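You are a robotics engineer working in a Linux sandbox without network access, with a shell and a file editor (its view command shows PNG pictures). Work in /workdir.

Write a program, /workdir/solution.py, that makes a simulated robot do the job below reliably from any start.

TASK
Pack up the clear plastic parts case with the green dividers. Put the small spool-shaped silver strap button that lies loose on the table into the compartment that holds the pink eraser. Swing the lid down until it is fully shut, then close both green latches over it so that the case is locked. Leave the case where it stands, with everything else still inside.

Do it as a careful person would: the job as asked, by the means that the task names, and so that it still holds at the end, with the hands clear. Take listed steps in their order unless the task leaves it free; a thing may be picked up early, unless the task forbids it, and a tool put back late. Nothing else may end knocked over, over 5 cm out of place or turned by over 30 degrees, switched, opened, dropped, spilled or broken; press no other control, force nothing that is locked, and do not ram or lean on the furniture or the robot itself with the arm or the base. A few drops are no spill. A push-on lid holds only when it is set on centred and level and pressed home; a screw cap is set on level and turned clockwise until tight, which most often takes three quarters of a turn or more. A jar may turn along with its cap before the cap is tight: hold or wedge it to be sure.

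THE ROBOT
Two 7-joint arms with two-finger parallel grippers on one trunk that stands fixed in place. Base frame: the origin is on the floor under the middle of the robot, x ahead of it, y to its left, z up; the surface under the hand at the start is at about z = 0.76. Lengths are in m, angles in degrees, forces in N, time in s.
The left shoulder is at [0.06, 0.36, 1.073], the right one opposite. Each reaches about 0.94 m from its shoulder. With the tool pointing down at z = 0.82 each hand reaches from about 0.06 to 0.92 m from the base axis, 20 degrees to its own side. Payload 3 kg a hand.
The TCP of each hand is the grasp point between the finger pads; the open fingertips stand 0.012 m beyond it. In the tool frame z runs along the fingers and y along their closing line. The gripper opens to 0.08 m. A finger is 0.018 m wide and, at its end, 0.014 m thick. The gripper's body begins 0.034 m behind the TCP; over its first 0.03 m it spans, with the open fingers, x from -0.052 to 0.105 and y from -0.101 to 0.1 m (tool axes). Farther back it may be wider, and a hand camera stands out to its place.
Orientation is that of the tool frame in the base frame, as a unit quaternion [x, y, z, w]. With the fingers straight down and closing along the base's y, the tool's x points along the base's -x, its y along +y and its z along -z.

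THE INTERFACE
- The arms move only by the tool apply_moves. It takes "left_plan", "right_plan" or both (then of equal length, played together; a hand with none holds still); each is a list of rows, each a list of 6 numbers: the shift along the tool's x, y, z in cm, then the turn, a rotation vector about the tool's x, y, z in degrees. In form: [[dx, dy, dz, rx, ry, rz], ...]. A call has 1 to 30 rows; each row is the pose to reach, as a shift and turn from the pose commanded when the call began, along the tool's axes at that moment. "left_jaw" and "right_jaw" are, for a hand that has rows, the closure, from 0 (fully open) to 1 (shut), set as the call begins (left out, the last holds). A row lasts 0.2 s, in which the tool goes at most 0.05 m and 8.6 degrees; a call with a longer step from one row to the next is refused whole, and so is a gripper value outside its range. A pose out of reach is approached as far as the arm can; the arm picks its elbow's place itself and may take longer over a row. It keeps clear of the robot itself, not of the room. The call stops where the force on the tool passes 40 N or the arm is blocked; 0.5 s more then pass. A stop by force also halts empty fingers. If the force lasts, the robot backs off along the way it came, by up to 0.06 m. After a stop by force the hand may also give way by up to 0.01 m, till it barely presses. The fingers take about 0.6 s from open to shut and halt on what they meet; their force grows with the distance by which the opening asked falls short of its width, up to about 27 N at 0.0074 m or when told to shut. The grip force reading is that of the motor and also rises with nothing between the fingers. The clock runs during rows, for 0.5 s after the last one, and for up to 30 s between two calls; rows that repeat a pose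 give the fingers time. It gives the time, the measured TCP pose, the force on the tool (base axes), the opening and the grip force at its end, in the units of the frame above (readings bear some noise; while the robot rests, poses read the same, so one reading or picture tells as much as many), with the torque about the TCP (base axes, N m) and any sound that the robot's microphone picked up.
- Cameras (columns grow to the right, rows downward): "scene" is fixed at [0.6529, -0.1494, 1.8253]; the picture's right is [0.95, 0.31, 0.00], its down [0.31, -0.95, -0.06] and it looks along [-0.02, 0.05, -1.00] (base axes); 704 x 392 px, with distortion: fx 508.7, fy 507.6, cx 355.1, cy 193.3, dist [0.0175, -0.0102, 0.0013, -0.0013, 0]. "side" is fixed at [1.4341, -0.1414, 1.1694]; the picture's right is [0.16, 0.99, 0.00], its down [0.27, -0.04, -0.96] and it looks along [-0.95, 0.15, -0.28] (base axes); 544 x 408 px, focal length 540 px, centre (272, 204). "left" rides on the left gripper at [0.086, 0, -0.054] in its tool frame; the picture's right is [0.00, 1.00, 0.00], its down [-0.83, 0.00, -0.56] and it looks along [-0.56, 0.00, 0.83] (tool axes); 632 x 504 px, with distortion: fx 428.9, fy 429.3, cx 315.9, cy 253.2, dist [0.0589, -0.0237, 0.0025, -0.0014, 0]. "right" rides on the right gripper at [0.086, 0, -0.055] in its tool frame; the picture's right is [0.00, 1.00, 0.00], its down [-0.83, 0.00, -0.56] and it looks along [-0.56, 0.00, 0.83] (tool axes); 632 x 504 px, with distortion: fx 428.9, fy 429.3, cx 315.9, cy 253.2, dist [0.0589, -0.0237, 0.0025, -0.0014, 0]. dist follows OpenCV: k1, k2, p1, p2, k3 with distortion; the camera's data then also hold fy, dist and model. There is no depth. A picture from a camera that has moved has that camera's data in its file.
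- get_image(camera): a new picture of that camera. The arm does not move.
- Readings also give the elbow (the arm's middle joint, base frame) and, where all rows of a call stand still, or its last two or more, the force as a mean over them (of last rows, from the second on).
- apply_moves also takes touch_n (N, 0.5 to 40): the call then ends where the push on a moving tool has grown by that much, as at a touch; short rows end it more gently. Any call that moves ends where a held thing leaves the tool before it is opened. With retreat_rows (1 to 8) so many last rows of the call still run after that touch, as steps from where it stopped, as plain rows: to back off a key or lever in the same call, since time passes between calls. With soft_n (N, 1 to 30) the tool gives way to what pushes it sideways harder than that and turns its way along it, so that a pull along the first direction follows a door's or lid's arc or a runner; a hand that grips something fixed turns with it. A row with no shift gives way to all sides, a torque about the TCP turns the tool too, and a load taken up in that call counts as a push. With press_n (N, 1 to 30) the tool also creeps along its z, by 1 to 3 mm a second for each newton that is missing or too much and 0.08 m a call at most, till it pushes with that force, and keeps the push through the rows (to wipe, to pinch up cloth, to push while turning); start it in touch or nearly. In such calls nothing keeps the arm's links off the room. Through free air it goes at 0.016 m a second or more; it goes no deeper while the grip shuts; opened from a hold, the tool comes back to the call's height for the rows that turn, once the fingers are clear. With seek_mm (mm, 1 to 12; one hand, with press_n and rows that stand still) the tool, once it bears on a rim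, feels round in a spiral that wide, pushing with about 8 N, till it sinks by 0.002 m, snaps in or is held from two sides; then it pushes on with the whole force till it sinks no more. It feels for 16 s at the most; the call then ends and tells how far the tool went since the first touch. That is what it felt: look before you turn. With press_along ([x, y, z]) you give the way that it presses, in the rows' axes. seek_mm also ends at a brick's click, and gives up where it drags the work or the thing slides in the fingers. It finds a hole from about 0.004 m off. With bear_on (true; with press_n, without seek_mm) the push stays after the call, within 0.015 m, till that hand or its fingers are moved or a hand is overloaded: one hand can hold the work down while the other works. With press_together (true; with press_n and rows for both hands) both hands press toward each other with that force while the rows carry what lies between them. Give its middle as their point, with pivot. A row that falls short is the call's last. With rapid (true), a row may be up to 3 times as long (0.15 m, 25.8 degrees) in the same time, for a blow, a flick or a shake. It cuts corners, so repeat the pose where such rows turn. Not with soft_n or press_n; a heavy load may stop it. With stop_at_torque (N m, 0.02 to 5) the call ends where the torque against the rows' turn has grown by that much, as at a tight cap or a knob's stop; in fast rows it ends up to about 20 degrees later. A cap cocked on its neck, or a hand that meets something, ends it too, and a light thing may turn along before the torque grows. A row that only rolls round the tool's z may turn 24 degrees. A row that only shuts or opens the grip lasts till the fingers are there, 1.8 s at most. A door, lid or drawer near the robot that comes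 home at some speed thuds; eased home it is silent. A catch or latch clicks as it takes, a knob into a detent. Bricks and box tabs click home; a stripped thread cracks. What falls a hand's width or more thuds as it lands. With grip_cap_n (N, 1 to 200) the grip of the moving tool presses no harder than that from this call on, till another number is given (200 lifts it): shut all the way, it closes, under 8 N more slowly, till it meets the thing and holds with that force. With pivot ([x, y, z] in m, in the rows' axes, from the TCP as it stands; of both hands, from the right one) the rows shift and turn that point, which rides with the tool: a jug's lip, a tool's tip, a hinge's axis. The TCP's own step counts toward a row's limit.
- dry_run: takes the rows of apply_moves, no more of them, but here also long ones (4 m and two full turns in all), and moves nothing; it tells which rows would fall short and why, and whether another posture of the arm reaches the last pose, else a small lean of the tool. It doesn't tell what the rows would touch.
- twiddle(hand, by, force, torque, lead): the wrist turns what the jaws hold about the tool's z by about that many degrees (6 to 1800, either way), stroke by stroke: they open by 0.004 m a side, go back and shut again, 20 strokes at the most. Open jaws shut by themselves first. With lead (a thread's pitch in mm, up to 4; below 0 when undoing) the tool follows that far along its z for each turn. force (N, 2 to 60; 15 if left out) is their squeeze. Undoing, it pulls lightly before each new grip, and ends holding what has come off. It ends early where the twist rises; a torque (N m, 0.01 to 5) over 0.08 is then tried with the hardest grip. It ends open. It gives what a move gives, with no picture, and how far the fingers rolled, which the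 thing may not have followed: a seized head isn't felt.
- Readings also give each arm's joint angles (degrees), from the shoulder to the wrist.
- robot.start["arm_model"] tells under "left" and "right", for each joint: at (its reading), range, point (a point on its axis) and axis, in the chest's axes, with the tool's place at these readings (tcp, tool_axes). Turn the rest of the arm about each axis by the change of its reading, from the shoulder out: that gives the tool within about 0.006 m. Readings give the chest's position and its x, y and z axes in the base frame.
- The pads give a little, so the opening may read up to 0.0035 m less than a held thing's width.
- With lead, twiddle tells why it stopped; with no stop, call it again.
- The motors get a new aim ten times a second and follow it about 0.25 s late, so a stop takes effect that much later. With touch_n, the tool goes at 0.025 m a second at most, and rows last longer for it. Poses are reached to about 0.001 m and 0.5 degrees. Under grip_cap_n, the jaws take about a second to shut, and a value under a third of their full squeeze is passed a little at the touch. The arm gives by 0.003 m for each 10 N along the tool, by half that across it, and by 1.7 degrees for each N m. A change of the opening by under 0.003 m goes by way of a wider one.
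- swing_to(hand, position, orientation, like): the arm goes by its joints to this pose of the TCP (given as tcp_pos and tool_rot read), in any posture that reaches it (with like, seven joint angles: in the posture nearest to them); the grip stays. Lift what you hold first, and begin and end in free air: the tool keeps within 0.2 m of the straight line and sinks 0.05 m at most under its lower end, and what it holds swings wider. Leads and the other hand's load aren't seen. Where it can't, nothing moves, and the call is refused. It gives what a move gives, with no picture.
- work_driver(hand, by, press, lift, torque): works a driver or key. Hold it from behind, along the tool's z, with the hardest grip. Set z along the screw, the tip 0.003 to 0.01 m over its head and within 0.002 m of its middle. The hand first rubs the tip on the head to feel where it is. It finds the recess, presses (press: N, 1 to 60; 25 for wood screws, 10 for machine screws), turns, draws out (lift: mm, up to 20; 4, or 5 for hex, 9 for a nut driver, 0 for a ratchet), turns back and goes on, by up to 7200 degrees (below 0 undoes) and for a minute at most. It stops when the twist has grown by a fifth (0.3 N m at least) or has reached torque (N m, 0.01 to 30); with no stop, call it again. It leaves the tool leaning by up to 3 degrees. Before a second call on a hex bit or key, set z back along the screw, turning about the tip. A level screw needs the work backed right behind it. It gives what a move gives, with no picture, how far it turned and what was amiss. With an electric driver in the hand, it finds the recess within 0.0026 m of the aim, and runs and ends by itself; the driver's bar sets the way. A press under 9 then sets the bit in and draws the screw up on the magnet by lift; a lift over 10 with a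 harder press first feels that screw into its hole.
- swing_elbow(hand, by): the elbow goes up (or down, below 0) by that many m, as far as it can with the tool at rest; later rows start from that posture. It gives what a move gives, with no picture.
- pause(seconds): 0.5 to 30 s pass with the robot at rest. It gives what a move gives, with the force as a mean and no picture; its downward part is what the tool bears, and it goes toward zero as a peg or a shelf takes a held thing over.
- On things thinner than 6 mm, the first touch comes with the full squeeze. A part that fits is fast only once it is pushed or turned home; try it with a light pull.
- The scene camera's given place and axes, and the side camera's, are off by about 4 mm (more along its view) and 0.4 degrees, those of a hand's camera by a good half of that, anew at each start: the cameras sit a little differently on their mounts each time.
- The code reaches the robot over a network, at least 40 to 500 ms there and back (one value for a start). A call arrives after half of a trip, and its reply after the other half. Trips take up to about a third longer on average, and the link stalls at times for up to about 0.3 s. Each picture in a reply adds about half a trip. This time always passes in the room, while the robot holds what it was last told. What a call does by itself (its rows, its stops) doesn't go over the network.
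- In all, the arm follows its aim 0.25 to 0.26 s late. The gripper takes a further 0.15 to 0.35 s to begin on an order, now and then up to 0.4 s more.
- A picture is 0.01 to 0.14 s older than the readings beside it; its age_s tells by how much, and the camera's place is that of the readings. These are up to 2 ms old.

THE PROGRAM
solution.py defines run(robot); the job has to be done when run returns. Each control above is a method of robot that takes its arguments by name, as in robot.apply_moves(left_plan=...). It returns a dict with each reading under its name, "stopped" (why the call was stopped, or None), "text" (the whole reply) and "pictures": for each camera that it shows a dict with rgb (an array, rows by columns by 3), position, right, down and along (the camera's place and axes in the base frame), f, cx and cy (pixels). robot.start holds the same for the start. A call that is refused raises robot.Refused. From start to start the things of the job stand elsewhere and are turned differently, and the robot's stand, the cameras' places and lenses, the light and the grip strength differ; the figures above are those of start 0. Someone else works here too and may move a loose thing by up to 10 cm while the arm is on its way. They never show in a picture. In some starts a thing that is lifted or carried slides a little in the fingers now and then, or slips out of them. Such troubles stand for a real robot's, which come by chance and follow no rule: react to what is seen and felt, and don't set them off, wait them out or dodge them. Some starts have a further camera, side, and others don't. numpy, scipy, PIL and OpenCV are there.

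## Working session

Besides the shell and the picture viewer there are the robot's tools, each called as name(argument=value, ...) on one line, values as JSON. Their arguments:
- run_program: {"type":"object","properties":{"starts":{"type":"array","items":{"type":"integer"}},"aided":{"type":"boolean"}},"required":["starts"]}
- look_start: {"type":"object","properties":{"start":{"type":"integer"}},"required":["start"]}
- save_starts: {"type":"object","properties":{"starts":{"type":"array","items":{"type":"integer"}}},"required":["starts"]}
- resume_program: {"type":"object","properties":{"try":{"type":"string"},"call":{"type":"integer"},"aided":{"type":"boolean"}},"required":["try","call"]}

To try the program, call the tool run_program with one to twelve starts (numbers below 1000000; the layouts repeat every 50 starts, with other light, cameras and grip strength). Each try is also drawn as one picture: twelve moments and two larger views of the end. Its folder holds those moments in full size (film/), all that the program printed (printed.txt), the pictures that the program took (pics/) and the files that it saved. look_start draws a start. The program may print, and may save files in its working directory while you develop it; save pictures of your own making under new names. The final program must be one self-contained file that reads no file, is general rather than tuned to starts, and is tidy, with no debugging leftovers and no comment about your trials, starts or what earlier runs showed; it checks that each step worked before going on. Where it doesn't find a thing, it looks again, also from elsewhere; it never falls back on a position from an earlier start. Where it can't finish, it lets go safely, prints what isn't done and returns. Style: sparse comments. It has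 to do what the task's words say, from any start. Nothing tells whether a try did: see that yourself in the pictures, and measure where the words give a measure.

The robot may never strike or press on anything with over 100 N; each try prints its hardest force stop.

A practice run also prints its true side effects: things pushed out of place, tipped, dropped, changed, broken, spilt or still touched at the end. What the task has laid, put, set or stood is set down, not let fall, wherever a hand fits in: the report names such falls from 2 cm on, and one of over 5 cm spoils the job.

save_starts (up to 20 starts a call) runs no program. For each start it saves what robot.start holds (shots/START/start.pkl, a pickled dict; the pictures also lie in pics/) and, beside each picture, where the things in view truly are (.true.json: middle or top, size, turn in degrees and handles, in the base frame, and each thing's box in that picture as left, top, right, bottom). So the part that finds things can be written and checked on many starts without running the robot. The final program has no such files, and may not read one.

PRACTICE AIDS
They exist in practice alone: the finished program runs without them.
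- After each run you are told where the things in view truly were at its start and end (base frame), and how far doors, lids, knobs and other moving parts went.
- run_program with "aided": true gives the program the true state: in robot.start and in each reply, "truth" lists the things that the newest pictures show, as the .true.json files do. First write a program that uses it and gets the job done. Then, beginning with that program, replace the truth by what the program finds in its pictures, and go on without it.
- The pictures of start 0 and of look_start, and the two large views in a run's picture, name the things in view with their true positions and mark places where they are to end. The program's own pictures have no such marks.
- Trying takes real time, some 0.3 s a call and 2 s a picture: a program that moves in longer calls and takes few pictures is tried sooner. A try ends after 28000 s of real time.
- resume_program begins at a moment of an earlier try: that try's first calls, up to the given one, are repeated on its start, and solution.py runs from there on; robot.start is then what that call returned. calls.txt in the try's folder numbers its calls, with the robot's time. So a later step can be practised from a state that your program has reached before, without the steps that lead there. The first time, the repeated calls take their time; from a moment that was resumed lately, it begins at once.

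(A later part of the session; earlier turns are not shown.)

```bash
cd /workdir; cat mk.sh; cat src/a_vision.py
```

```text
cd /workdir; cat src/a_vision.py src/b_arm.py src/c_plan.py src/d_job.py > m.py
if [ "$1" = final ]; then cp m.py solution.py; else cat m.py src/dev.py src/dev2.py $1 > solution.py; fi
python -c "import solution"
"""Put the strap button in with the eraser, shut the parts case and close both latches."""
import functools
import itertools

import cv2
import numpy as np
from scipy.ndimage import distance_transform_edt
from scipy.spatial.transform import Rotation

TABLE = 0.76
X_AXIS, Y_AXIS, UP = np.eye(3)

# The case, in its own axes: u along it, v toward the latches, w up from the table.
HALF_LENGTH, HALF_WIDTH, FLOOR, RIM, LID_TOP = 0.1145, 0.064, 0.004, 0.034, 0.044
HINGE_V, LID_LENGTH, LID_OPEN = -0.065, 0.134, 100.0
DIVIDERS = (-0.0183, 0.0621)
LATCHES = (-0.0852, 0.0795)
LATCH_PIVOT, LATCH_LENGTH, LATCH_OPEN = (0.067, 0.010), 0.037, 80.0

# The button's outline as (place along its axis, radius), in mm.
SPOOL = np.array([(-11.7, 0), (-11.7, 6.8), (-11.1, 7.4), (-10.1, 7.4), (-9.5, 6.8), (-7.0, 5.0),
                  (-1.0, 5.0), (-1.0, 6.8), (-0.4, 7.4), (1.2, 7.4), (1.8, 6.8), (1.8, 5.5),
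                  (9.3, 5.5), (9.3, 6.8), (9.9, 7.4), (11.1, 7.4), (11.7, 6.8), (11.7, 0)])
SPOOL_LENGTH, SPOOL_RADIUS = 0.023, 0.0075

CAMERA_AT = np.array([0.086, 0.0, -0.054])
FINGER_ROW = 368


class Unfinished(Exception):
    pass


# ---------------------------------------------------------------- geometry

def unit(v):
    v = np.asarray(v, float)
    return v / np.linalg.norm(v)


def turn(axis, degrees):
    return Rotation.from_rotvec(unit(axis) * np.radians(degrees)).as_matrix()


def heading(degrees):
    return turn(UP, degrees)[:, 0]


def axes(z, x):
    z = unit(z)
    x = unit(x - z * (x @ z))
    return np.column_stack([x, np.cross(z, x), z])


def upright(yaw, lean=0.0, toward=0.0):
    """Fingers down, tool x at `yaw`, the wrist leaning toward the heading `toward`."""
    return turn(heading(toward + 90), lean) @ axes(-UP, heading(yaw))


def corners(*spans):
    return np.array(list(itertools.product(*spans)))


class Case:
    def __init__(self, x, y, yaw, latches=(LATCH_OPEN, LATCH_OPEN)):
        self.origin = np.array([x, y, TABLE])
        self.yaw = yaw
        self.rot = turn(UP, yaw)
        self.latches = tuple(latches)

    def world(self, local):
        return self.origin + np.asarray(local, float) @ self.rot.T

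    def local(self, world):
        return (world - self.origin) @ self.rot

    def green_parts(self):
        parts = [corners((u - 0.0018, u + 0.0018), (-0.0595, 0.0595), (FLOOR, 0.029)) for u in DIVIDERS]
        for u, angle in zip(LATCHES, self.latches):
            plate = corners((-0.0168, 0.0168), (-0.0015, 0.0015), (0, LATCH_LENGTH))
            hook = corners((-0.0168, 0.0168), (-0.010, 0.0015), (LATCH_LENGTH - 0.003, LATCH_LENGTH))
            parts += [box @ turn(X_AXIS, -angle).T + (u, *LATCH_PIVOT) for box in (plate, hook)]
        return [self.world(part) for part in parts]

    def bay(self, u):
        """The span along the case of the compartment at `u`."""
        walls = (-HALF_LENGTH, *DIVIDERS, HALF_LENGTH)
        i = np.searchsorted(DIVIDERS, u)
        return walls[i], walls[i + 1]

    def covers(self, world, span=(-HALF_LENGTH, HALF_LENGTH), margin=0.0):
        u, v, _ = self.local(world).T
        return (u > span[0] - margin) & (u < span[1] + margin) & (np.abs(v) < HALF_WIDTH + margin)

    def open_shape(self):
        """Points along the tops of the walls, dividers and latches, and on the open lid."""
        us, vs = np.linspace(-HALF_LENGTH, HALF_LENGTH, 90), np.linspace(-HALF_WIDTH, HALF_WIDTH, 50)
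        lid = corners(us, np.linspace(0, LID_LENGTH, 50), [0, 0.01]) @ turn(X_AXIS, LID_OPEN).T + (0, HINGE_V, RIM)
        return self.world(np.vstack([
            corners(us, (0.003 - HALF_WIDTH, HALF_WIDTH - 0.003), [RIM]),
            corners((0.003 - HALF_LENGTH, *DIVIDERS, HALF_LENGTH - 0.003), vs, [RIM]), lid,
            *(corners(u + np.linspace(-0.017, 0.017, 12), np.linspace(0.067, 0.104, 12), [0.028]) for u in LATCHES)]))


# ---------------------------------------------------------------- pictures

def project(pic, points):
    d = np.asarray(points, float) - pic["position"]
    depth = np.maximum(d @ pic["along"], 1e-3)
    x, y = np.clip(d @ pic["right"] / depth, -1.2, 1.2), np.clip(d @ pic["down"] / depth, -1.2, 1.2)
    k1, k2, p1, p2, k3 = pic.get("dist", np.zeros(5))
    r2 = x * x + y * y
    gain = 1 + r2 * (k1 + r2 * (k2 + r2 * k3))
    xd = x * gain + 2 * p1 * x * y + p2 * (r2 + 2 * x * x)
    yd = y * gain + 2 * p2 * x * y + p1 * (r2 + 2 * y * y)
    return np.stack([pic["f"] * xd + pic["cx"], pic.get("fy", pic["f"]) * yd + pic["cy"]], -1)


def in_view(pic, pixels, margin=0):
    rows, cols = pic["rgb"].shape[:2]
    far = np.array([cols, pic.get("clear_rows", rows)]) - 1 - margin
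    return ((pixels >= margin) & (pixels <= far)).all(-1)


def level_grid(centre, reach, step, yaw=0.0):
    n = int(round(reach / step))
    x, y = np.meshgrid(*[np.arange(-n, n + 1) * step] * 2)
    return centre + np.dstack([x, y, 0 * x]) @ turn(UP, yaw).T


def resample(pic, image, points):
    pixels = project(pic, points).astype(np.float32)
    values = cv2.remap(image, pixels, None, cv2.INTER_CUBIC, borderMode=cv2.BORDER_REPLICATE)
    return values, in_view(pic, pixels)


def shifted(pic, shift):
    """The picture with its camera moved by `shift` in the camera's own axes."""
    return dict(pic, position=pic["position"] + shift @ np.array([pic["right"], pic["down"], pic["along"]]))


def smooth(image, sigma):
    return cv2.GaussianBlur(image, (0, 0), sigma)


def balanced(pic):
    rgb = pic["rgb"].astype(np.float32)
    white = ((rgb[::4, ::4] / 255) ** 6).mean((0, 1)) ** (1 / 6)
    return cv2.split(smooth(rgb * (white.mean() / white), 0.7))


def greenness(pic):
    r, g, b = balanced(pic)
    excess = g - (r + b) / 2
    pure = np.clip((g - np.maximum(r, b)) / (g + 15) / 0.05, 0, 1)
    peak = cv2.dilate(excess * pure, np.ones((7, 7)))
    return np.clip(2 * excess / np.maximum(peak, 18) - 0.5, 0, 1) * cv2.dilate(pure, np.ones((3, 3)))


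def pinkness(pic):
    r, g, b = balanced(pic)
    return ((r > 1.3 * g) & (b > 1.05 * g) & (r > 70)).astype(np.float32)


# ---------------------------------------------------------------- finding the case

def draw_case(pic, case):
    rows, cols = pic["rgb"].shape[:2]
    image = np.zeros((2 * rows, 2 * cols), np.uint8)
    for part in case.green_parts():
        hull = cv2.convexHull(((2 * project(pic, part) + 0.5) * 16).astype(np.int32))
        cv2.fillConvexPoly(image, hull, 255, cv2.LINE_AA, 4)
    return cv2.resize(image, (cols, rows), interpolation=cv2.INTER_AREA).astype(np.float32) / 255


def spot_case(pic):
    """The best match for the open case's green parts anywhere on the table."""
    step = 0.003
    grid = level_grid(np.array([0.65, 0.0, TABLE + 0.02]), 0.7, step)
    green, seen = resample(pic, greenness(pic), grid)
    green, best = green * seen, (-np.inf, None)
    for yaw in range(-180, 180, 4):
        model = np.zeros((101, 101), np.float32)
        for part in Case(0, 0, yaw).green_parts():
            cv2.fillConvexPoly(model, cv2.convexHull(np.int32(part[:, :2] / step + 50.5)), 1.0)
        score = cv2.matchTemplate(green, smooth(model, 1) - smooth(model, 5), cv2.TM_CCORR)
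        row, col = np.unravel_index(score.argmax(), score.shape)
        if score[row, col] > best[0]:
            best = score[row, col], Case(*grid[row + 50, col + 50, :2], yaw)
    return best[1]


def descend(residual, x, steps, rounds):
    """Damped Gauss-Newton with central differences of the given sizes."""
    for _ in range(rounds):
        jac = np.stack([(residual(x + d) - residual(x - d)) / 2 for d in np.diag(steps)], 1)
        move = np.linalg.solve(jac.T @ jac + 0.05 * np.eye(len(x)), jac.T @ residual(x))
        x = x - np.clip(move, -3, 3) * steps
    return x


def fit_case(pics, guess, latches=False, mount=False):
    """Fits the green parts' outlines; gives the case, the share of them seen, and the camera's shift."""
    greens = [greenness(pic) for pic in pics]
    near = [cv2.dilate(draw_case(pic, Case(*guess.origin[:2], guess.yaw)), np.ones((81, 81))) > 0 for pic in pics]
    for pic, mask in zip(pics, near):
        mask[pic.get("clear_rows", len(mask)):] = False
    x = np.array([*guess.origin[:2], guess.yaw, *guess.latches, 0, 0, 0], float)
    free = [0, 1, 2] + [3, 4] * latches + [5, 6, 7] * mount
    steps = np.array([0.0005, 0.0005, 0.3, 1.5, 1.5, 0.0005, 0.0005, 0.001])

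    def drawn(x):
        return [draw_case(shifted(pic, x[5:]), Case(*x[:3], x[3:5])) for pic in pics]

    def misfit(x, sigma):
        return np.concatenate([smooth(d - g, sigma)[m] for d, g, m in zip(drawn(x), greens, near)])

    def with_values(which, values):
        y = x.copy()
        y[which] = values
        return y

    for sigma, which in ((5.0, [0, 1, 2]), (2.5, [0, 1, 2]), (1.2, free)):
        for i in [3, 4] * latches:
            x[i] = min(range(0, 81, 5), key=lambda a: (misfit(with_values(i, a), sigma) ** 2).sum())
        x[which] = descend(lambda v: misfit(with_values(which, v), sigma), x[which], steps[which] * sigma, 5)
    share = min((d * g)[m].sum() / max(d[m].sum(), 1) for d, g, m in zip(drawn(x), greens, near))
    return Case(*x[:3], np.clip(x[3:5], 0, LATCH_OPEN)), share, x[5:]


def find_eraser(pic, case):
    """The eraser's top face as points in the case's axes, or None."""
    grid = level_grid(case.origin + UP * (FLOOR + 0.012), HALF_LENGTH, 0.001, case.yaw)
    pink, seen = resample(pic, pinkness(pic), grid)
    local = case.local(grid)
    mask = (pink > 0.5) & seen & (np.abs(local[..., 1]) < HALF_WIDTH - 0.004)
    count, labels, stats, _ = cv2.connectedComponentsWithStats(mask.astype(np.uint8))
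    if count < 2 or stats[1:, cv2.CC_STAT_AREA].max() < 400:
        return None
    return local[labels == 1 + stats[1:, cv2.CC_STAT_AREA].argmax()]


def find_contents(pic, case, span):
    """Points on whatever lies on the floor of a compartment."""
    grid = level_grid(case.origin + UP * (FLOOR + 0.005), HALF_LENGTH, 0.002, case.yaw)
    rgb, seen = resample(pic, smooth(pic["rgb"].astype(np.float32), 1.5), grid)
    inside = seen & case.covers(grid.reshape(-1, 3), span, -0.014).reshape(seen.shape)
    tint = rgb[..., 0] / (rgb.sum(2) + 30)
    return grid[inside & (np.abs(tint - np.median(tint[inside])) > 0.025)] + UP * 0.006


# ---------------------------------------------------------------- finding the button

def spool_surface():
    run = np.r_[0, np.cumsum(np.linalg.norm(np.diff(SPOOL, axis=0), axis=1))]
    s, r = (np.interp(np.arange(0, run[-1], 0.25), run, column) for column in SPOOL.T)
    ds, dr = np.gradient(s), np.gradient(r)
    a = np.linspace(0, 2 * np.pi, 140)[:, None]
    points = np.dstack([s + 0 * a, r * np.cos(a), r * np.sin(a)]).reshape(-1, 3) / 1000
    normals = np.dstack([-dr + 0 * a, ds * np.cos(a), ds * np.sin(a)]).reshape(-1, 3)
    return points, normals / np.linalg.norm(normals, axis=1, keepdims=True), (r + 0 * a).ravel() > 6.4


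SPOOL_POINTS, SPOOL_NORMALS, SPOOL_RIMS = spool_surface()
PIXEL, PATTERN_HALF = 0.0007, 25


def edge_directions(image, floor):
    g = np.dstack([cv2.Sobel(image, cv2.CV_32F, 1, 0), cv2.Sobel(image, cv2.CV_32F, 0, 1)]) / 8
    return g / np.sqrt((g * g).sum(2, keepdims=True) + floor * floor)


@functools.lru_cache(maxsize=3000)
def spool_patterns(slope_x, slope_y, yaw):
    """Edges of the shiny spool along a line of sight: on dark ground, on light ground, and its ribs alone."""
    rot = turn(UP, yaw)
    d = rot.T @ unit((slope_x, slope_y, -1))
    front = np.flatnonzero(SPOOL_NORMALS @ d < 0)
    front = front[np.argsort(-SPOOL_POINTS[front] @ d)]
    points, glare = SPOOL_POINTS[front], SPOOL_NORMALS[front] @ unit(UP - d)
    shine = np.clip(np.where(SPOOL_RIMS[front], 1.3 * glare - 0.6, 3.2 * glare - 2.7), 0, 1)
    size = 2 * PATTERN_HALF + 1
    flat = (points - d * points[:, 2:] / d[2]) @ rot.T
    col, row = np.clip((2 * flat[:, :2] / PIXEL + size).astype(int), 0, 2 * size - 1).T
    image = np.zeros((2 * size, 2 * size, 2), np.float32)
    image[row, col] = np.c_[np.ones(len(shine)), shine]
    body, shine = cv2.split(smooth(cv2.resize(image, (size, size), interpolation=cv2.INTER_AREA), 0.85))
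    dark, light = (edge_directions(shine + ground * (1 - body), 0.006) for ground in (0.07, 1.25))
    axis = np.float32(rot[:2, 0])
    ribs = ((edge_directions(shine, 0.03) @ axis) * (body > 0.9))[..., None] * axis
    return [p / (30 * np.linalg.norm(p)) for p in (dark, light, 2 * ribs)]


def spool_scores(pic, centre, reach, yaws):
    """How well the button fits, by yaw and by place on the grid round `centre`; NaN where unseen."""
    rgb, seen = resample(pic, pic["rgb"], level_grid(centre, reach + PATTERN_HALF * PIXEL, PIXEL))
    edges = edge_directions(smooth(np.sqrt(rgb.mean(2, dtype=np.float32)), 0.57), 0.15)
    sight = centre - pic["position"]
    slope = np.round(sight[:2] / -sight[2] / 0.125) * 0.125
    dark, light, ribs = np.swapaxes([[cv2.matchTemplate(edges, p, cv2.TM_CCORR) for p in spool_patterns(*slope, yaw)]
                                     for yaw in yaws], 0, 1)
    inner = np.s_[PATTERN_HALF:-PATTERN_HALF, PATTERN_HALF:-PATTERN_HALF]
    whole = cv2.erode(seen.astype(np.uint8), np.ones((35, 35)))[inner] > 0
    busy = smooth((edges * edges).sum(2), 0.003 / PIXEL)[inner]
    return np.where(whole, np.sqrt(2 * np.maximum(dark, light).clip(0) * ribs.clip(0) * busy), np.nan)


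def nearest_views(pics, place, count):
    seeing = [pic for pic in pics if in_view(pic, project(pic, place))]
    return sorted(seeing, key=lambda pic: np.linalg.norm(pic["position"] - place))[:count]


def best_spool(pics, centre, reach, yaws):
    """The best fit near `centre` as (score, place, yaw). Only a thing at the right height fits all views."""
    views = np.array([spool_scores(pic, centre, reach, yaws) for pic in pics])
    count = (~np.isnan(views)).sum(0)
    views = np.nan_to_num(views)
    if len(pics) > 1:
        views = np.array([[smooth(cv2.dilate(s, np.ones((3, 3))), 0.6) for s in view] for view in views])
    score = views.sum(0) / np.maximum(count, min(2, len(pics)))
    k, row, col = np.unravel_index(score.argmax(), score.shape)
    return float(score[k, row, col]), level_grid(centre, reach, PIXEL)[row, col], float(yaws[k])


def spool_candidates(pics, case):
    def ranked(places, reach, yaws):
        places = [np.r_[place[:2], TABLE + SPOOL_RADIUS + FLOOR * case.covers(place)] for place in places]
        views = [(nearest_views(pics, place, 3), place) for place in places]
        hits = [best_spool(near, place, reach, yaws) for near, place in views if len(near) > 1]
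        return sorted(hits, key=lambda hit: -hit[0])

    tiles = level_grid(np.array([0.66, 0.0, TABLE + SPOOL_RADIUS]), 0.6, 0.06).reshape(-1, 3)
    tiles = tiles[np.abs(tiles[:, 0] - 0.66) < 0.33]
    rough = ranked(tiles, 0.031, range(0, 180, 15))
    return ranked([hit[1] for hit in rough[:8]], 0.006, range(0, 360, 10))


# ---------------------------------------------------------------- what stands on the table

def stereo_points(a, b):
    """Raised points seen in two pictures taken from about the same height."""
    step, span = 0.001, 128
    base = b["position"] - a["position"]
    yaw = np.degrees(np.arctan2(base[1], base[0]))
    centre = a["position"] - a["along"] * (a["position"][2] - TABLE) / a["along"][2]
    grid = level_grid(centre, 0.42, step, yaw)
    (left, left_seen), (right, right_seen) = (resample(pic, pic["rgb"], grid) for pic in (a, b))
    matcher = cv2.StereoSGBM_create(-16, span, 5, P1=600, P2=3600, disp12MaxDiff=1, uniquenessRatio=15,
                                    speckleWindowSize=150, speckleRange=1)
    shift = matcher.compute(left, right).astype(np.float32) / 16
    cols, rows = np.meshgrid(*(np.arange(n, dtype=np.float32) for n in shift.shape[::-1]))
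    right, right_seen = (cv2.remap(im, cols - shift, rows, cv2.INTER_LINEAR) for im in (right, np.uint8(right_seen)))
    p, q = (cv2.Sobel(smooth(np.sqrt(im.mean(2, dtype=np.float32)), 1), cv2.CV_32F, 1, 0) for im in (left, right))
    energy = smooth(p * p + q * q, 3)
    good = (shift > -16) & (energy > 0.5) & (2 * smooth(p * q, 3) > 0.8 * energy)
    good &= cv2.erode(np.uint8(left_seen) & right_seen, np.ones((9, 9))) > 0
    share = shift[good] * step / (shift[good] * step + np.linalg.norm(base))
    points = grid[good] + (a["position"] - grid[good]) * share[:, None]
    return points[points[:, 2] > TABLE + 0.009]


class Room:
    """Distances to what stands round `centre`; each point counts as a post down to the table."""
    STEP, REACH, HEIGHT = 0.003, 0.24, 0.24

    def __init__(self, points, centre):
        self.corner = np.array([centre[0] - self.REACH, centre[1] - self.REACH, TABLE])
        size = int(2 * self.REACH / self.STEP)
        cells = ((points - self.corner) / self.STEP).round().astype(int)
        cells = cells[(cells[:, :2] >= 0).all(1) & (cells[:, :2] < size).all(1)]
        top = np.full((size, size), -1)
        np.maximum.at(top, tuple(cells[:, :2].T), cells[:, 2])
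        top[0, 0] = 0
        free = np.arange(int(self.HEIGHT / self.STEP)) > top[..., None]
        self.distance = distance_transform_edt(free) * self.STEP

    def clearance(self, points):
        cells = ((points - self.corner) / self.STEP).round().astype(int)
        return self.distance[tuple(np.clip(cells, 0, np.array(self.distance.shape) - 1).T)].min()
```

```bash
cd /workdir; cat src/b_arm.py src/c_plan.py
```

```text
# ---------------------------------------------------------------- the arms

SHOULDERS = {"left": np.array([0.06, 0.36, 1.073]), "right": np.array([0.06, -0.36, 1.073])}
FULL_OPENING, TIP = 0.08, 0.012
TRAVEL, APPROACH = TABLE + 0.23, 0.11


def surface_points(*spans, gap=0.008):
    ticks = [np.linspace(a, b, 2 + int(abs(b - a) / gap)) for a, b in spans]
    points = corners(*ticks)
    return points[np.any([np.isin(points[:, i], span) for i, span in enumerate(spans)], 0)]


HAND = np.vstack([surface_points(*box) for box in (
    ((-0.022, 0.022), (-0.101, 0.101), (-0.075, -0.035)),
    ((-0.032, 0.032), (-0.103, 0.103), (-0.105, -0.075)),
    ((-0.052, -0.025), (-0.019, 0.019), (-0.082, -0.042)),
    ((0.064, 0.105), (-0.018, 0.018), (-0.085, -0.046)),
    ((-0.045, 0.045), (-0.045, 0.045), (-0.200, -0.105)))])


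@functools.lru_cache
def finger_points(opening):
    half = opening / 2
    one = np.vstack([surface_points((-0.009, 0.009), (half, half + 0.014), (-0.008, TIP), gap=0.005),
                     surface_points((-0.0105, 0.0105), (half + 0.008, half + 0.026), (-0.035, -0.02))])
    return np.vstack([one, one * (1, -1, 1)])


class Arm:
    def __init__(self, robot, side):
        self.robot, self.side, self.shoulder = robot, side, SHOULDERS[side]
        self.reading = robot.start
        self.aim = None
        self.mount = np.zeros(3)
        model = robot.start["arm_model"][side]
        sense = -np.sign(np.dot(model["axis"][6], np.asarray(model["tool_axes"])[2]))
        self.roll_range = np.sort(sense * np.array(model["range"][6]))

    def read(self, name):
        return self.reading[f"{self.side}_{name}"]

    def pose(self):
        return np.array(self.read("tcp_pos")), Rotation.from_quat(self.read("tool_rot")).as_matrix()

    def wrist_roll(self, pos, rot):
        """The roll that the last joint needs for this pose, and the tool's yaw counted to match it."""
        out = pos - 0.207 * rot[:, 2] - self.shoulder
        bearing = np.degrees(np.arctan2(out[1], out[0]))
        yaw = np.degrees(np.arctan2(rot[1, 0] + rot[0, 1], rot[0, 0] - rot[1, 1]))
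        middle = self.roll_range.mean()
        roll = (yaw - bearing - middle) % 360 - 180 + middle
        return roll, roll + bearing

    def reaches(self, pos, rot):
        wrist = pos - 0.207 * rot[:, 2] - self.shoulder
        along = wrist @ rot[:, 2]
        stretch = np.hypot(np.sqrt(wrist @ wrist - along * along) - 0.088, along)
        roll = self.wrist_roll(pos, rot)[0]
        return 0.25 < stretch < 0.708 and self.roll_range[0] + 4 < roll < self.roll_range[1] - 4

    def path(self, start, poses, step, angle):
        out = []
        for (p0, r0), (p1, r1) in zip([start, *poses], poses):
            spin = self.wrist_roll(p1, r1)[1] - self.wrist_roll(p0, r0)[1]
            tilt = Rotation.from_matrix(r0.T @ turn(UP, -spin) @ r1).as_rotvec()
            sweep = np.hypot(spin, np.degrees(np.linalg.norm(tilt)))
            count = max(1, int(np.ceil(max(np.linalg.norm(p1 - p0) / step, sweep / angle))))
            for t in np.arange(1, count + 1) / count:
                out.append((p0 + t * (p1 - p0), turn(UP, t * spin) @ r0 @ Rotation.from_rotvec(t * tilt).as_matrix()))
        return out

    def plan(self, start, poses):
        p0, r0 = start
        rows = [np.r_[(p - p0) @ r0 * 100, Rotation.from_matrix(r0.T @ r).as_rotvec(degrees=True)] for p, r in poses]
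        return {f"{self.side}_plan": [row.tolist() for row in rows]}

    def move(self, *poses, opening=None, step=0.045, settle=2, pressing=False, **options):
        """Goes through the poses; tells whether it got there. `pressing`: the tool is held off its last aim."""
        start = self.aim if pressing and self.aim else self.pose()
        path = self.path(start, poses, step, 7.5)
        path += path[-1:] * settle
        if opening is not None:
            options[f"{self.side}_jaw"] = float(np.clip(1 - opening / FULL_OPENING, 0, 1))
        for first in range(0, len(path), 30):
            rows = path[first:first + 30]
            self.reading = self.robot.apply_moves(**self.plan(start, rows), **options)
            start = self.aim = rows[-1]
            if self.reading["stopped"] or "out of reach" in self.reading["text"]:
                self.aim = None
                return False
        return True

    def route(self, pos, rot, height):
        """The way to a pose by a height that clears what is on the table."""
        here, held = self.pose()
        via = [(np.r_[p[:2], height], r) for p, r in ((here, held), (pos, rot)) if p[2] < height - 0.01]
        return [*via, (pos, rot)]

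    def travel(self, pos, rot, opening=None, height=TRAVEL):
        return self.move(*self.route(pos, rot, height), opening=opening)

    def could(self, *poses):
        rows = self.path(self.pose(), poses, 0.2, 30)
        return not self.robot.dry_run(**self.plan(self.pose(), rows))[f"{self.side} hand would fall short"]

    def park(self):
        self.travel(np.array([0.42, 1.17 * self.shoulder[1], 1.1]), upright(180))

    def grip(self, opening, rows=5):
        self.move(self.pose(), opening=opening, settle=rows)

    def heard(self, sound):
        return any(line.startswith("heard") and sound in line for line in self.reading["text"].splitlines())

    def look(self):
        pic = self.robot.get_image(camera=self.side)["pictures"][self.side]
        return shifted(dict(pic, clear_rows=FINGER_ROW), self.mount)

    def look_at(self, target, yaw, height=0.24):
        """A picture with `target` in the middle of the part that the fingers leave clear."""
        inward = unit((self.shoulder - target) * (1, 1, 0))
        pos = target + UP * height + heading(yaw) * (0.47 * (height + 0.054) - CAMERA_AT[0])
        while not self.reaches(pos, upright(yaw)) and (self.shoulder - pos) @ inward > 0.4:
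            pos = pos + 0.01 * inward
        self.travel(pos, upright(yaw), height=min(TRAVEL, pos[2]))
        return self.look()


# ---------------------------------------------------------------- choosing poses

def hand_gap(room, pos, rot, opening):
    """The hand's least distance to the room on its way in along the fingers."""
    body, fingers = HAND @ rot.T + pos, finger_points(opening) @ rot.T + pos
    steps = np.linspace(0, APPROACH, 5)[:, None] * rot[:, 2]
    return min(body[:, 2].min() - TABLE, *(room.clearance(body - step) for step in steps),
               *(room.clearance(fingers - step / 2) + 0.003 for step in steps))


def gap_cost(gap):
    return 600 * max(0.02 - gap, 0) + 2500 * max(0.01 - gap, 0)


def over(place, rot, opening):
    """Where the tool has `place` between its pads, with the fingertips just off the ground under it."""
    rise = 0.002 - SPOOL_RADIUS - (finger_points(opening) @ rot[2]).min()
    return place + rot[:, 2] * rise / rot[2, 2]


def cheapest(arm, room, choices):
    """Of (cost, place, rot, opening) choices, the cheapest ones that are in reach and clear, best first."""
    found = []
    for cost, place, rot, opening in sorted(choices, key=lambda choice: choice[0]):
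        if found and cost > min(f[0] for f in found) + 8:
            break
        pos = over(place, rot, opening)
        if arm.reaches(pos, rot) and arm.reaches(pos - APPROACH * rot[:, 2], rot):
            gap = hand_gap(room, pos, rot, opening)
            if gap > 0.004:
                found.append((cost + gap_cost(gap), pos, rot, opening))
    return [f[1:] for f in sorted(found, key=lambda f: f[0])]


def grasp_choices(place, yaw):
    """Grips on the button's ends or sides; square and upright ones cost least."""
    for quarter, skew in itertools.product(range(4), (0, -10, 10, -20, 20)):
        width = SPOOL_LENGTH if quarter % 2 else 2 * SPOOL_RADIUS
        slant = (SPOOL_LENGTH + 2 * SPOOL_RADIUS - width) * np.sin(np.radians(abs(skew)))
        for pitch, roll in itertools.product(range(-30, 31, 6), range(-21, 22, 3)):
            rot = upright(yaw + 90 * quarter + skew) @ turn(Y_AXIS, pitch) @ turn(X_AXIS, roll)
            cost = 0.4 * abs(skew) + 0.15 * abs(pitch) + 0.8 * abs(roll) + (1 - quarter % 2)
            yield cost, place, rot, round(width + slant + (0.016 if abs(roll) < 7 else 0.010), 3)


def release_choices(case, span, opening):
    """Ways to set the button down on a compartment's floor; upright ones near its middle cost least."""
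    for yaw, pitch, roll in itertools.product(range(0, 360, 15), range(-25, 26, 5), range(-20, 21, 5)):
        rot = upright(case.yaw + yaw) @ turn(Y_AXIS, pitch) @ turn(X_AXIS, roll)
        for du, v in itertools.product((-0.008, 0, 0.008), (-0.008, 0, 0.008)):
            place = case.world((np.mean(span) + du, v, FLOOR + SPOOL_RADIUS))
            yield 0.2 * abs(pitch) + 0.4 * abs(roll) + 150 * np.hypot(du, v), place, rot, opening


def lid_pose(case, angle):
    """The shut fingers behind the lid when it stands at `angle`."""
    touch = turn(X_AXIS, angle) @ (0, 0.108, 0.009) + (0, HINGE_V, RIM)
    return case.world(touch + (0, -0.014, TIP)), upright(case.yaw + 180)


def latch_pose(case, index, angle, lid_top, press=0.0, spare=0.0):
    """One fingertip rests on the lid and holds the case; the other pad lies under the latch's outer corner."""
    inboard = -np.sign(LATCHES[index])
    anchor = np.array([LATCHES[index] + 0.006 * inboard, 0.036, lid_top])
    _, dv, dw = turn(X_AXIS, -angle) @ (0, 0.0015, LATCH_LENGTH) + (0, *LATCH_PIVOT) - anchor
    overlap, span = np.interp(angle, (0, 45, 60), (0.009, 0.007, 0.0035)), np.hypot(dv, dw)
    tilt = np.degrees(np.arctan2(-dw, dv) + np.arcsin(overlap / span))
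    opening = np.sqrt(span ** 2 - overlap ** 2) + spare
    lean = case.rot @ turn(X_AXIS, -tilt)
    pos = case.world(anchor) + lean @ (0, opening / 2, TIP) - UP * press
    return (pos, lean @ upright(0 if inboard > 0 else 180)), opening
```

```bash
cd /workdir; cat src/d_job.py src/dev.py src/dev2.py
```

```text
# ---------------------------------------------------------------- the job

SEEN_FAR, SEEN_NEAR = 0.35, 0.33
CARRY = TABLE + 0.17


class Job:
    def __init__(self, robot):
        self.robot = robot
        self.left, self.right = Arm(robot, "left"), Arm(robot, "right")
        self.case = self.span = self.contents = self.lid_top = None
        self.standing = np.empty((0, 3))
        self.busy = None
        self.todo = ["put the strap button in with the eraser", "shut the lid", "close both latches"]

    def use(self, arm):
        """Only one arm is out over the table at a time."""
        if self.busy not in (None, arm):
            self.busy.park()
        self.busy = arm
        return arm

    def overviews(self):
        yield self.robot.start["pictures"]["scene"]
        self.right.park()
        yield self.robot.get_image(camera="scene")["pictures"]["scene"]
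        for y, x in itertools.product((-0.25, -0.05, -0.45), (0.65, 0.5, 0.8)):
            yield self.right.look_at(np.array([x, y, TABLE]), 180, 0.3)

    def rough_case(self):
        for pic in self.overviews():
            case, share, _ = fit_case([pic], spot_case(pic))
            if share > 0.6:
                return case
        raise Unfinished("the case is not in sight")

    def case_view(self, arm, yaw, side=0.035, height=0.24):
        return arm.look_at(self.case.world((0, side, 0.02)), self.case.yaw + yaw, height)

    def find_case(self):
        """Views from opposite sides give the case's place and how the right camera sits on its hand."""
        self.left.park()
        arm = self.use(self.right)
        self.case = self.rough_case()
        pics = [self.case_view(arm, yaw, side) for yaw, side in ((180, 0.08), (180, 0.02), (0, 0.02), (0, 0.08))]
        self.case, share, arm.mount = fit_case(pics, self.case, mount=True)
        pics = [shifted(pic, arm.mount) for pic in pics]
        erasers = [(e, pic) for pic in pics for e in [find_eraser(pic, self.case)] if e is not None]
        if share < 0.6 or not erasers:
            raise Unfinished("the case with the eraser is not in sight")
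        self.span = self.case.bay(erasers[0][0][:, 0].mean())
        self.contents = np.vstack([self.case.world(erasers[0][0]), find_contents(erasers[0][1], self.case, self.span)])
        self.note_standing(pics[:2])
        self.note_standing(pics[2:])

    def align_left_camera(self):
        pic = self.case_view(self.use(self.left), 180)
        seen, share, mount = fit_case([pic], self.case, mount=True)
        mount += np.array([pic["right"], pic["down"], pic["along"]]) @ (self.case.origin - seen.origin)
        if share > 0.6 and np.linalg.norm(mount) < 0.01:
            self.left.mount = mount

    def measure_case(self, arm, yaws, latches=False, height=0.24):
        for yaw in yaws:
            case, share, _ = fit_case([self.case_view(arm, yaw, height=height)], self.case, latches)
            if share > 0.55:
                self.case = case
                return
        raise Unfinished("the case can't be made out")

    def note_standing(self, pics):
        """Keeps what stands outside the case; stereo misreads clear plastic, so its own shape is used."""
        points = np.vstack([stereo_points(a, b) for a, b in zip(pics, pics[1:])])
        u, v, _ = self.case.local(points).T
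        own = (np.abs(u) < HALF_LENGTH + 0.015) & (v > -0.12) & (v < 0.11)
        self.standing = np.vstack([self.standing, points[~own]])

    def room(self, place):
        itself = (np.linalg.norm((self.standing - place)[:, :2], axis=1) < 0.03) & (self.standing[:, 2] < TABLE + 0.025)
        return Room(np.vstack([self.standing[~itself], self.case.open_shape(), self.contents]), place)

    def sweep(self, y, xs):
        arm = self.use(self.left if y > -0.1 else self.right)
        pics = []
        for i, x in enumerate(xs):
            pos = np.array([x, y + (0.03 if i % 2 else -0.03), TABLE + 0.27])
            while pos[0] > 0.5 and not arm.reaches(pos, upright(180)):
                pos[0] -= 0.01
            arm.travel(pos, upright(180), opening=FULL_OPENING)
            pics.append(arm.look())
        self.note_standing(pics)
        return pics

    def sightings(self, hint):
        """Likely places of the button: first round `hint`, then strip by strip over the table."""
        strips = [(y, np.linspace(0.36, 0.83, 9)) for y in (0.23, 0.0, -0.25)]
        if hint is not None:
            strips.insert(0, (hint[1], np.clip(hint[0] - 0.2, 0.33, 0.61) + np.arange(5) * 0.055))
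        for y, xs in strips:
            tried = []
            for score, place, yaw in spool_candidates(self.sweep(y, xs), self.case):
                if score > SEEN_FAR and all(np.linalg.norm(place - old) > 0.02 for old in tried):
                    tried.append(place)
                    yield place, yaw

    def first_possible(self, arm, plans, height):
        """The first plan that the arm can carry out from where it is."""
        for pos, rot, opening in plans[:3] + plans[3::max(1, len(plans) // 12)]:
            if arm.could(*arm.route(pos - APPROACH * rot[:, 2], rot, height), (pos, rot)):
                return pos, rot, opening
        return None

    def pick(self, place, yaw):
        """Picks the button up, checking on the way in that it still lies there; gives the arm that has it."""
        room = self.room(place)
        for arm in (self.left, self.right):
            plans = cheapest(arm, room, grasp_choices(place, yaw))
            plan = plans and self.first_possible(self.use(arm), plans, TRAVEL)
            if plan:
                break
        else:
            return None
        pos, rot, opening = plan
        back = -rot[:, 2]
        arm.travel(pos + APPROACH * back, rot, opening=opening)
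        for standoff in (0.045, 0.012):
            score, place, seen = best_spool([arm.look()], place, 0.008, range(0, 360, 10))
            if score < SEEN_NEAR or abs((seen - yaw + 90) % 180 - 90) > 25:
                arm.move((pos + APPROACH * back, rot))
                return None
            pos = over(place, rot, opening)
            arm.move((pos + standoff * back, rot), step=0.025)
        if not arm.move((pos, rot), step=0.004, touch_n=4):
            arm.move((arm.pose()[0] + 0.001 * UP, rot))
        arm.grip(0)
        if self.holds(arm):
            arm.move((pos + 0.02 * UP, rot), (pos + APPROACH * back, rot), step=0.02)
        if self.holds(arm):
            return arm
        arm.grip(opening)
        arm.move((pos + APPROACH * back, rot))
        return None

    @staticmethod
    def holds(arm):
        return 0.008 < arm.read("opening") < 0.03

    def set_down(self, arm):
        """Carries the button to the eraser's compartment and lets go of it on the floor there."""
        opening = round(max(arm.read("opening"), 0.015) + 0.008, 3)
        plans = cheapest(arm, self.room(self.case.origin), release_choices(self.case, self.span, opening))
        plan = self.first_possible(arm, plans, CARRY)
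        if not plan:
            raise Unfinished("the compartment is out of reach")
        pos, rot, _ = plan
        back = -rot[:, 2]
        for poses in (arm.route(pos + APPROACH * back, rot, CARRY), [(pos + 0.05 * back, rot), (pos + 0.012 * back, rot)]):
            arm.move(*poses)
            if not self.holds(arm):
                return
        arm.move((pos - 0.006 * back, rot), step=0.003, touch_n=3)
        arm.grip(opening)
        arm.move((pos + 0.05 * back, rot), (pos + APPROACH * back, rot), step=0.02)

    def button_is_in(self, arm):
        middle = self.case.world((np.mean(self.span), 0, FLOOR + SPOOL_RADIUS))
        for yaw in (90, 180):
            pic = arm.look_at(middle, self.case.yaw + yaw, 0.19)
            score, place, _ = best_spool([pic], middle, 0.06, range(0, 360, 10))
            if score > SEEN_FAR and self.case.covers(place, self.span):
                return True
        return False

    def pack_button(self):
        hint = None
        for _ in range(7):
            hint, yaw = next(self.sightings(hint), (None, None))
            if hint is None:
                raise Unfinished("the strap button is not in sight")
            if self.case.covers(hint, self.span):
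                return
            arm = self.pick(hint, yaw)
            if arm:
                self.set_down(arm)
                hint = arm.pose()[0]
                if self.case.covers(hint, margin=0.03) and self.button_is_in(arm):
                    return
        raise Unfinished("the strap button could not be moved")

    def shut_lid(self):
        arm = self.use(self.right)
        self.measure_case(arm, (180, 0))
        pos, rot = lid_pose(self.case, LID_OPEN + 12)
        arm.travel(pos + 0.05 * UP, rot, opening=0)
        arm.move((pos, rot), step=0.02)
        arm.move(*(lid_pose(self.case, angle) for angle in np.arange(LID_OPEN + 6, 9, -6)))
        for _ in range(2):
            arm.move((lid_pose(self.case, 0)[0] - 0.006 * UP, rot), step=0.002, touch_n=6)
            pos = arm.pose()[0]
            self.lid_top = pos[2] - TIP - TABLE
            arm.move((pos + 0.015 * UP, rot))
            if abs(self.lid_top - LID_TOP) < 0.003:
                return
        raise Unfinished("the lid does not go fully down")

    def close_latch(self, index):
        arm, start = self.right, self.case.latches[index]

        def pose(angle, **options):
            return latch_pose(self.case, index, angle, self.lid_top, **options)

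        (pos, rot), opening = pose(start, spare=0.004)
        arm.travel(pos + 0.05 * UP, rot, opening=opening, height=CARRY)
        arm.move((pos + 0.006 * UP, rot), step=0.02)
        arm.move(pose(start, press=0.007, spare=0.004)[0], step=0.003)
        for angle in np.arange(start - 6, -9, -9):
            target, opening = pose(angle, press=0.007)
            if not arm.move(target, opening=opening, settle=1, pressing=True) or arm.heard("click"):
                break
        (pos, rot), opening = pose(angle, press=0.007, spare=0.005)
        arm.move((pos, rot), opening=opening, settle=1, pressing=True)
        arm.move((pos + 0.012 * UP, rot), (pos + 0.07 * UP, rot), step=0.02, pressing=True)

    def close_latches(self):
        for _ in range(7):
            self.measure_case(self.right, (180, 0), latches=True)
            loose = [i for i in (1, 0) if self.case.latches[i] > 7]
            if not loose:
                return
            self.close_latch(loose[0])
        raise Unfinished("a latch stays open")

    def carry_out(self):
        self.find_case()
        self.align_left_camera()
        for step in (self.pack_button, self.shut_lid, self.close_latches):
            step()
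            self.todo.pop(0)

    def withdraw(self):
        if self.busy:
            self.busy.park()


def run(robot):
    job = Job(robot)
    try:
        job.carry_out()
    except (Unfinished, robot.Refused) as reason:
        print(f"Stopped: {reason}. Not done: {', '.join(job.todo)}.")
    job.withdraw()


import builtins, pickle, time
np.set_printoptions(precision=4, suppress=True, linewidth=200)
def log(*a):
    with open('log.txt', 'a') as f: builtins.print(*a, file=f)
def tr(r):
    out = []
    for t in r.get('truth', []):
        if t['name'] in ('parts case lid', 'green latch'): out.append(t.get('now'))
        elif t['name'] in ('parts case', 'strap button'): out.append((*t['centre'][:3 if t['name'][0] == 's' else 2], t['yaw']))
    return out or ''
class Spy:
    def __init__(s, r): s.r, s.start, s.Refused, s.n, s.k = r, r.start, r.Refused, 0, 0
    def __getattr__(s, name): return getattr(s.r, name)
    def apply_moves(s, **kw):
        r = s.r.apply_moves(**kw); s.k += 1; h = 'left' if 'left_plan' in kw else 'right'
        extra = [l[:150] for l in r['text'].split('\n') if not l.startswith(('left_', 'right_', 'chest', 'clock', 'left joints', 'right joints'))]
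        R = Rotation.from_quat(r[h + '_tool_rot']).as_matrix()
        log(f"#{s.k} {h[0]} t={r['clock']} n={len(kw[h + '_plan'])} p={r[h + '_tcp_pos']} z={np.round(R[:2, 2], 2)} q7={r[h + '_joint angles'][6]} F={r[h + '_ft_force']} op={r[h + '_opening']} g={r[h + '_grip_force']}", *extra, tr(r))
        return r
    def dry_run(s, **kw):
        r = s.r.dry_run(**kw); s.k += 1; log(f'#{s.k} dry', r['text'][:300].replace('\n', ' | ')); return r
    def get_image(s, camera):
        r = s.r.get_image(camera=camera); s.k += 1
        p = dict(r['pictures'][camera], truth=r.get('truth'))
        if camera in ('left', 'right'): p['clear_rows'] = FINGER_ROW
        pickle.dump(p, open(f'p{s.n:02d}.pkl', 'wb')); log(f'#{s.k} pic p{s.n:02d} {camera}', tr(r)); s.n += 1
        return r
def watch(name, show):
    f = globals()[name]
    def g(*a, **k):
        t0 = time.process_time(); r = f(*a, **k); log(f'  {name} {time.process_time() - t0:.1f}s', show(r)); return r
    globals()[name] = g
watch('fit_case', lambda r: (r[0].origin[:2], round(r[0].yaw, 2), np.round(r[0].latches, 1), round(float(r[1]), 2), np.round(r[2] * 1000, 1)))
watch('spool_candidates', lambda r: [(round(a, 2), b[:2], y) for a, b, y in r[:4]])
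watch('cheapest', lambda r: (len(r), r and (r[0][0], r[0][1][:, 2], r[0][1][:, 0], r[0][2])))
_bs = best_spool
def best_spool(pics, *a):
    r = _bs(pics, *a)
    if len(pics) == 1: log('  near', round(r[0], 2), r[1], r[2])
    return r
_run = run
def run(robot):
    log('truth', tr(robot.start)); _run(Spy(robot))
```

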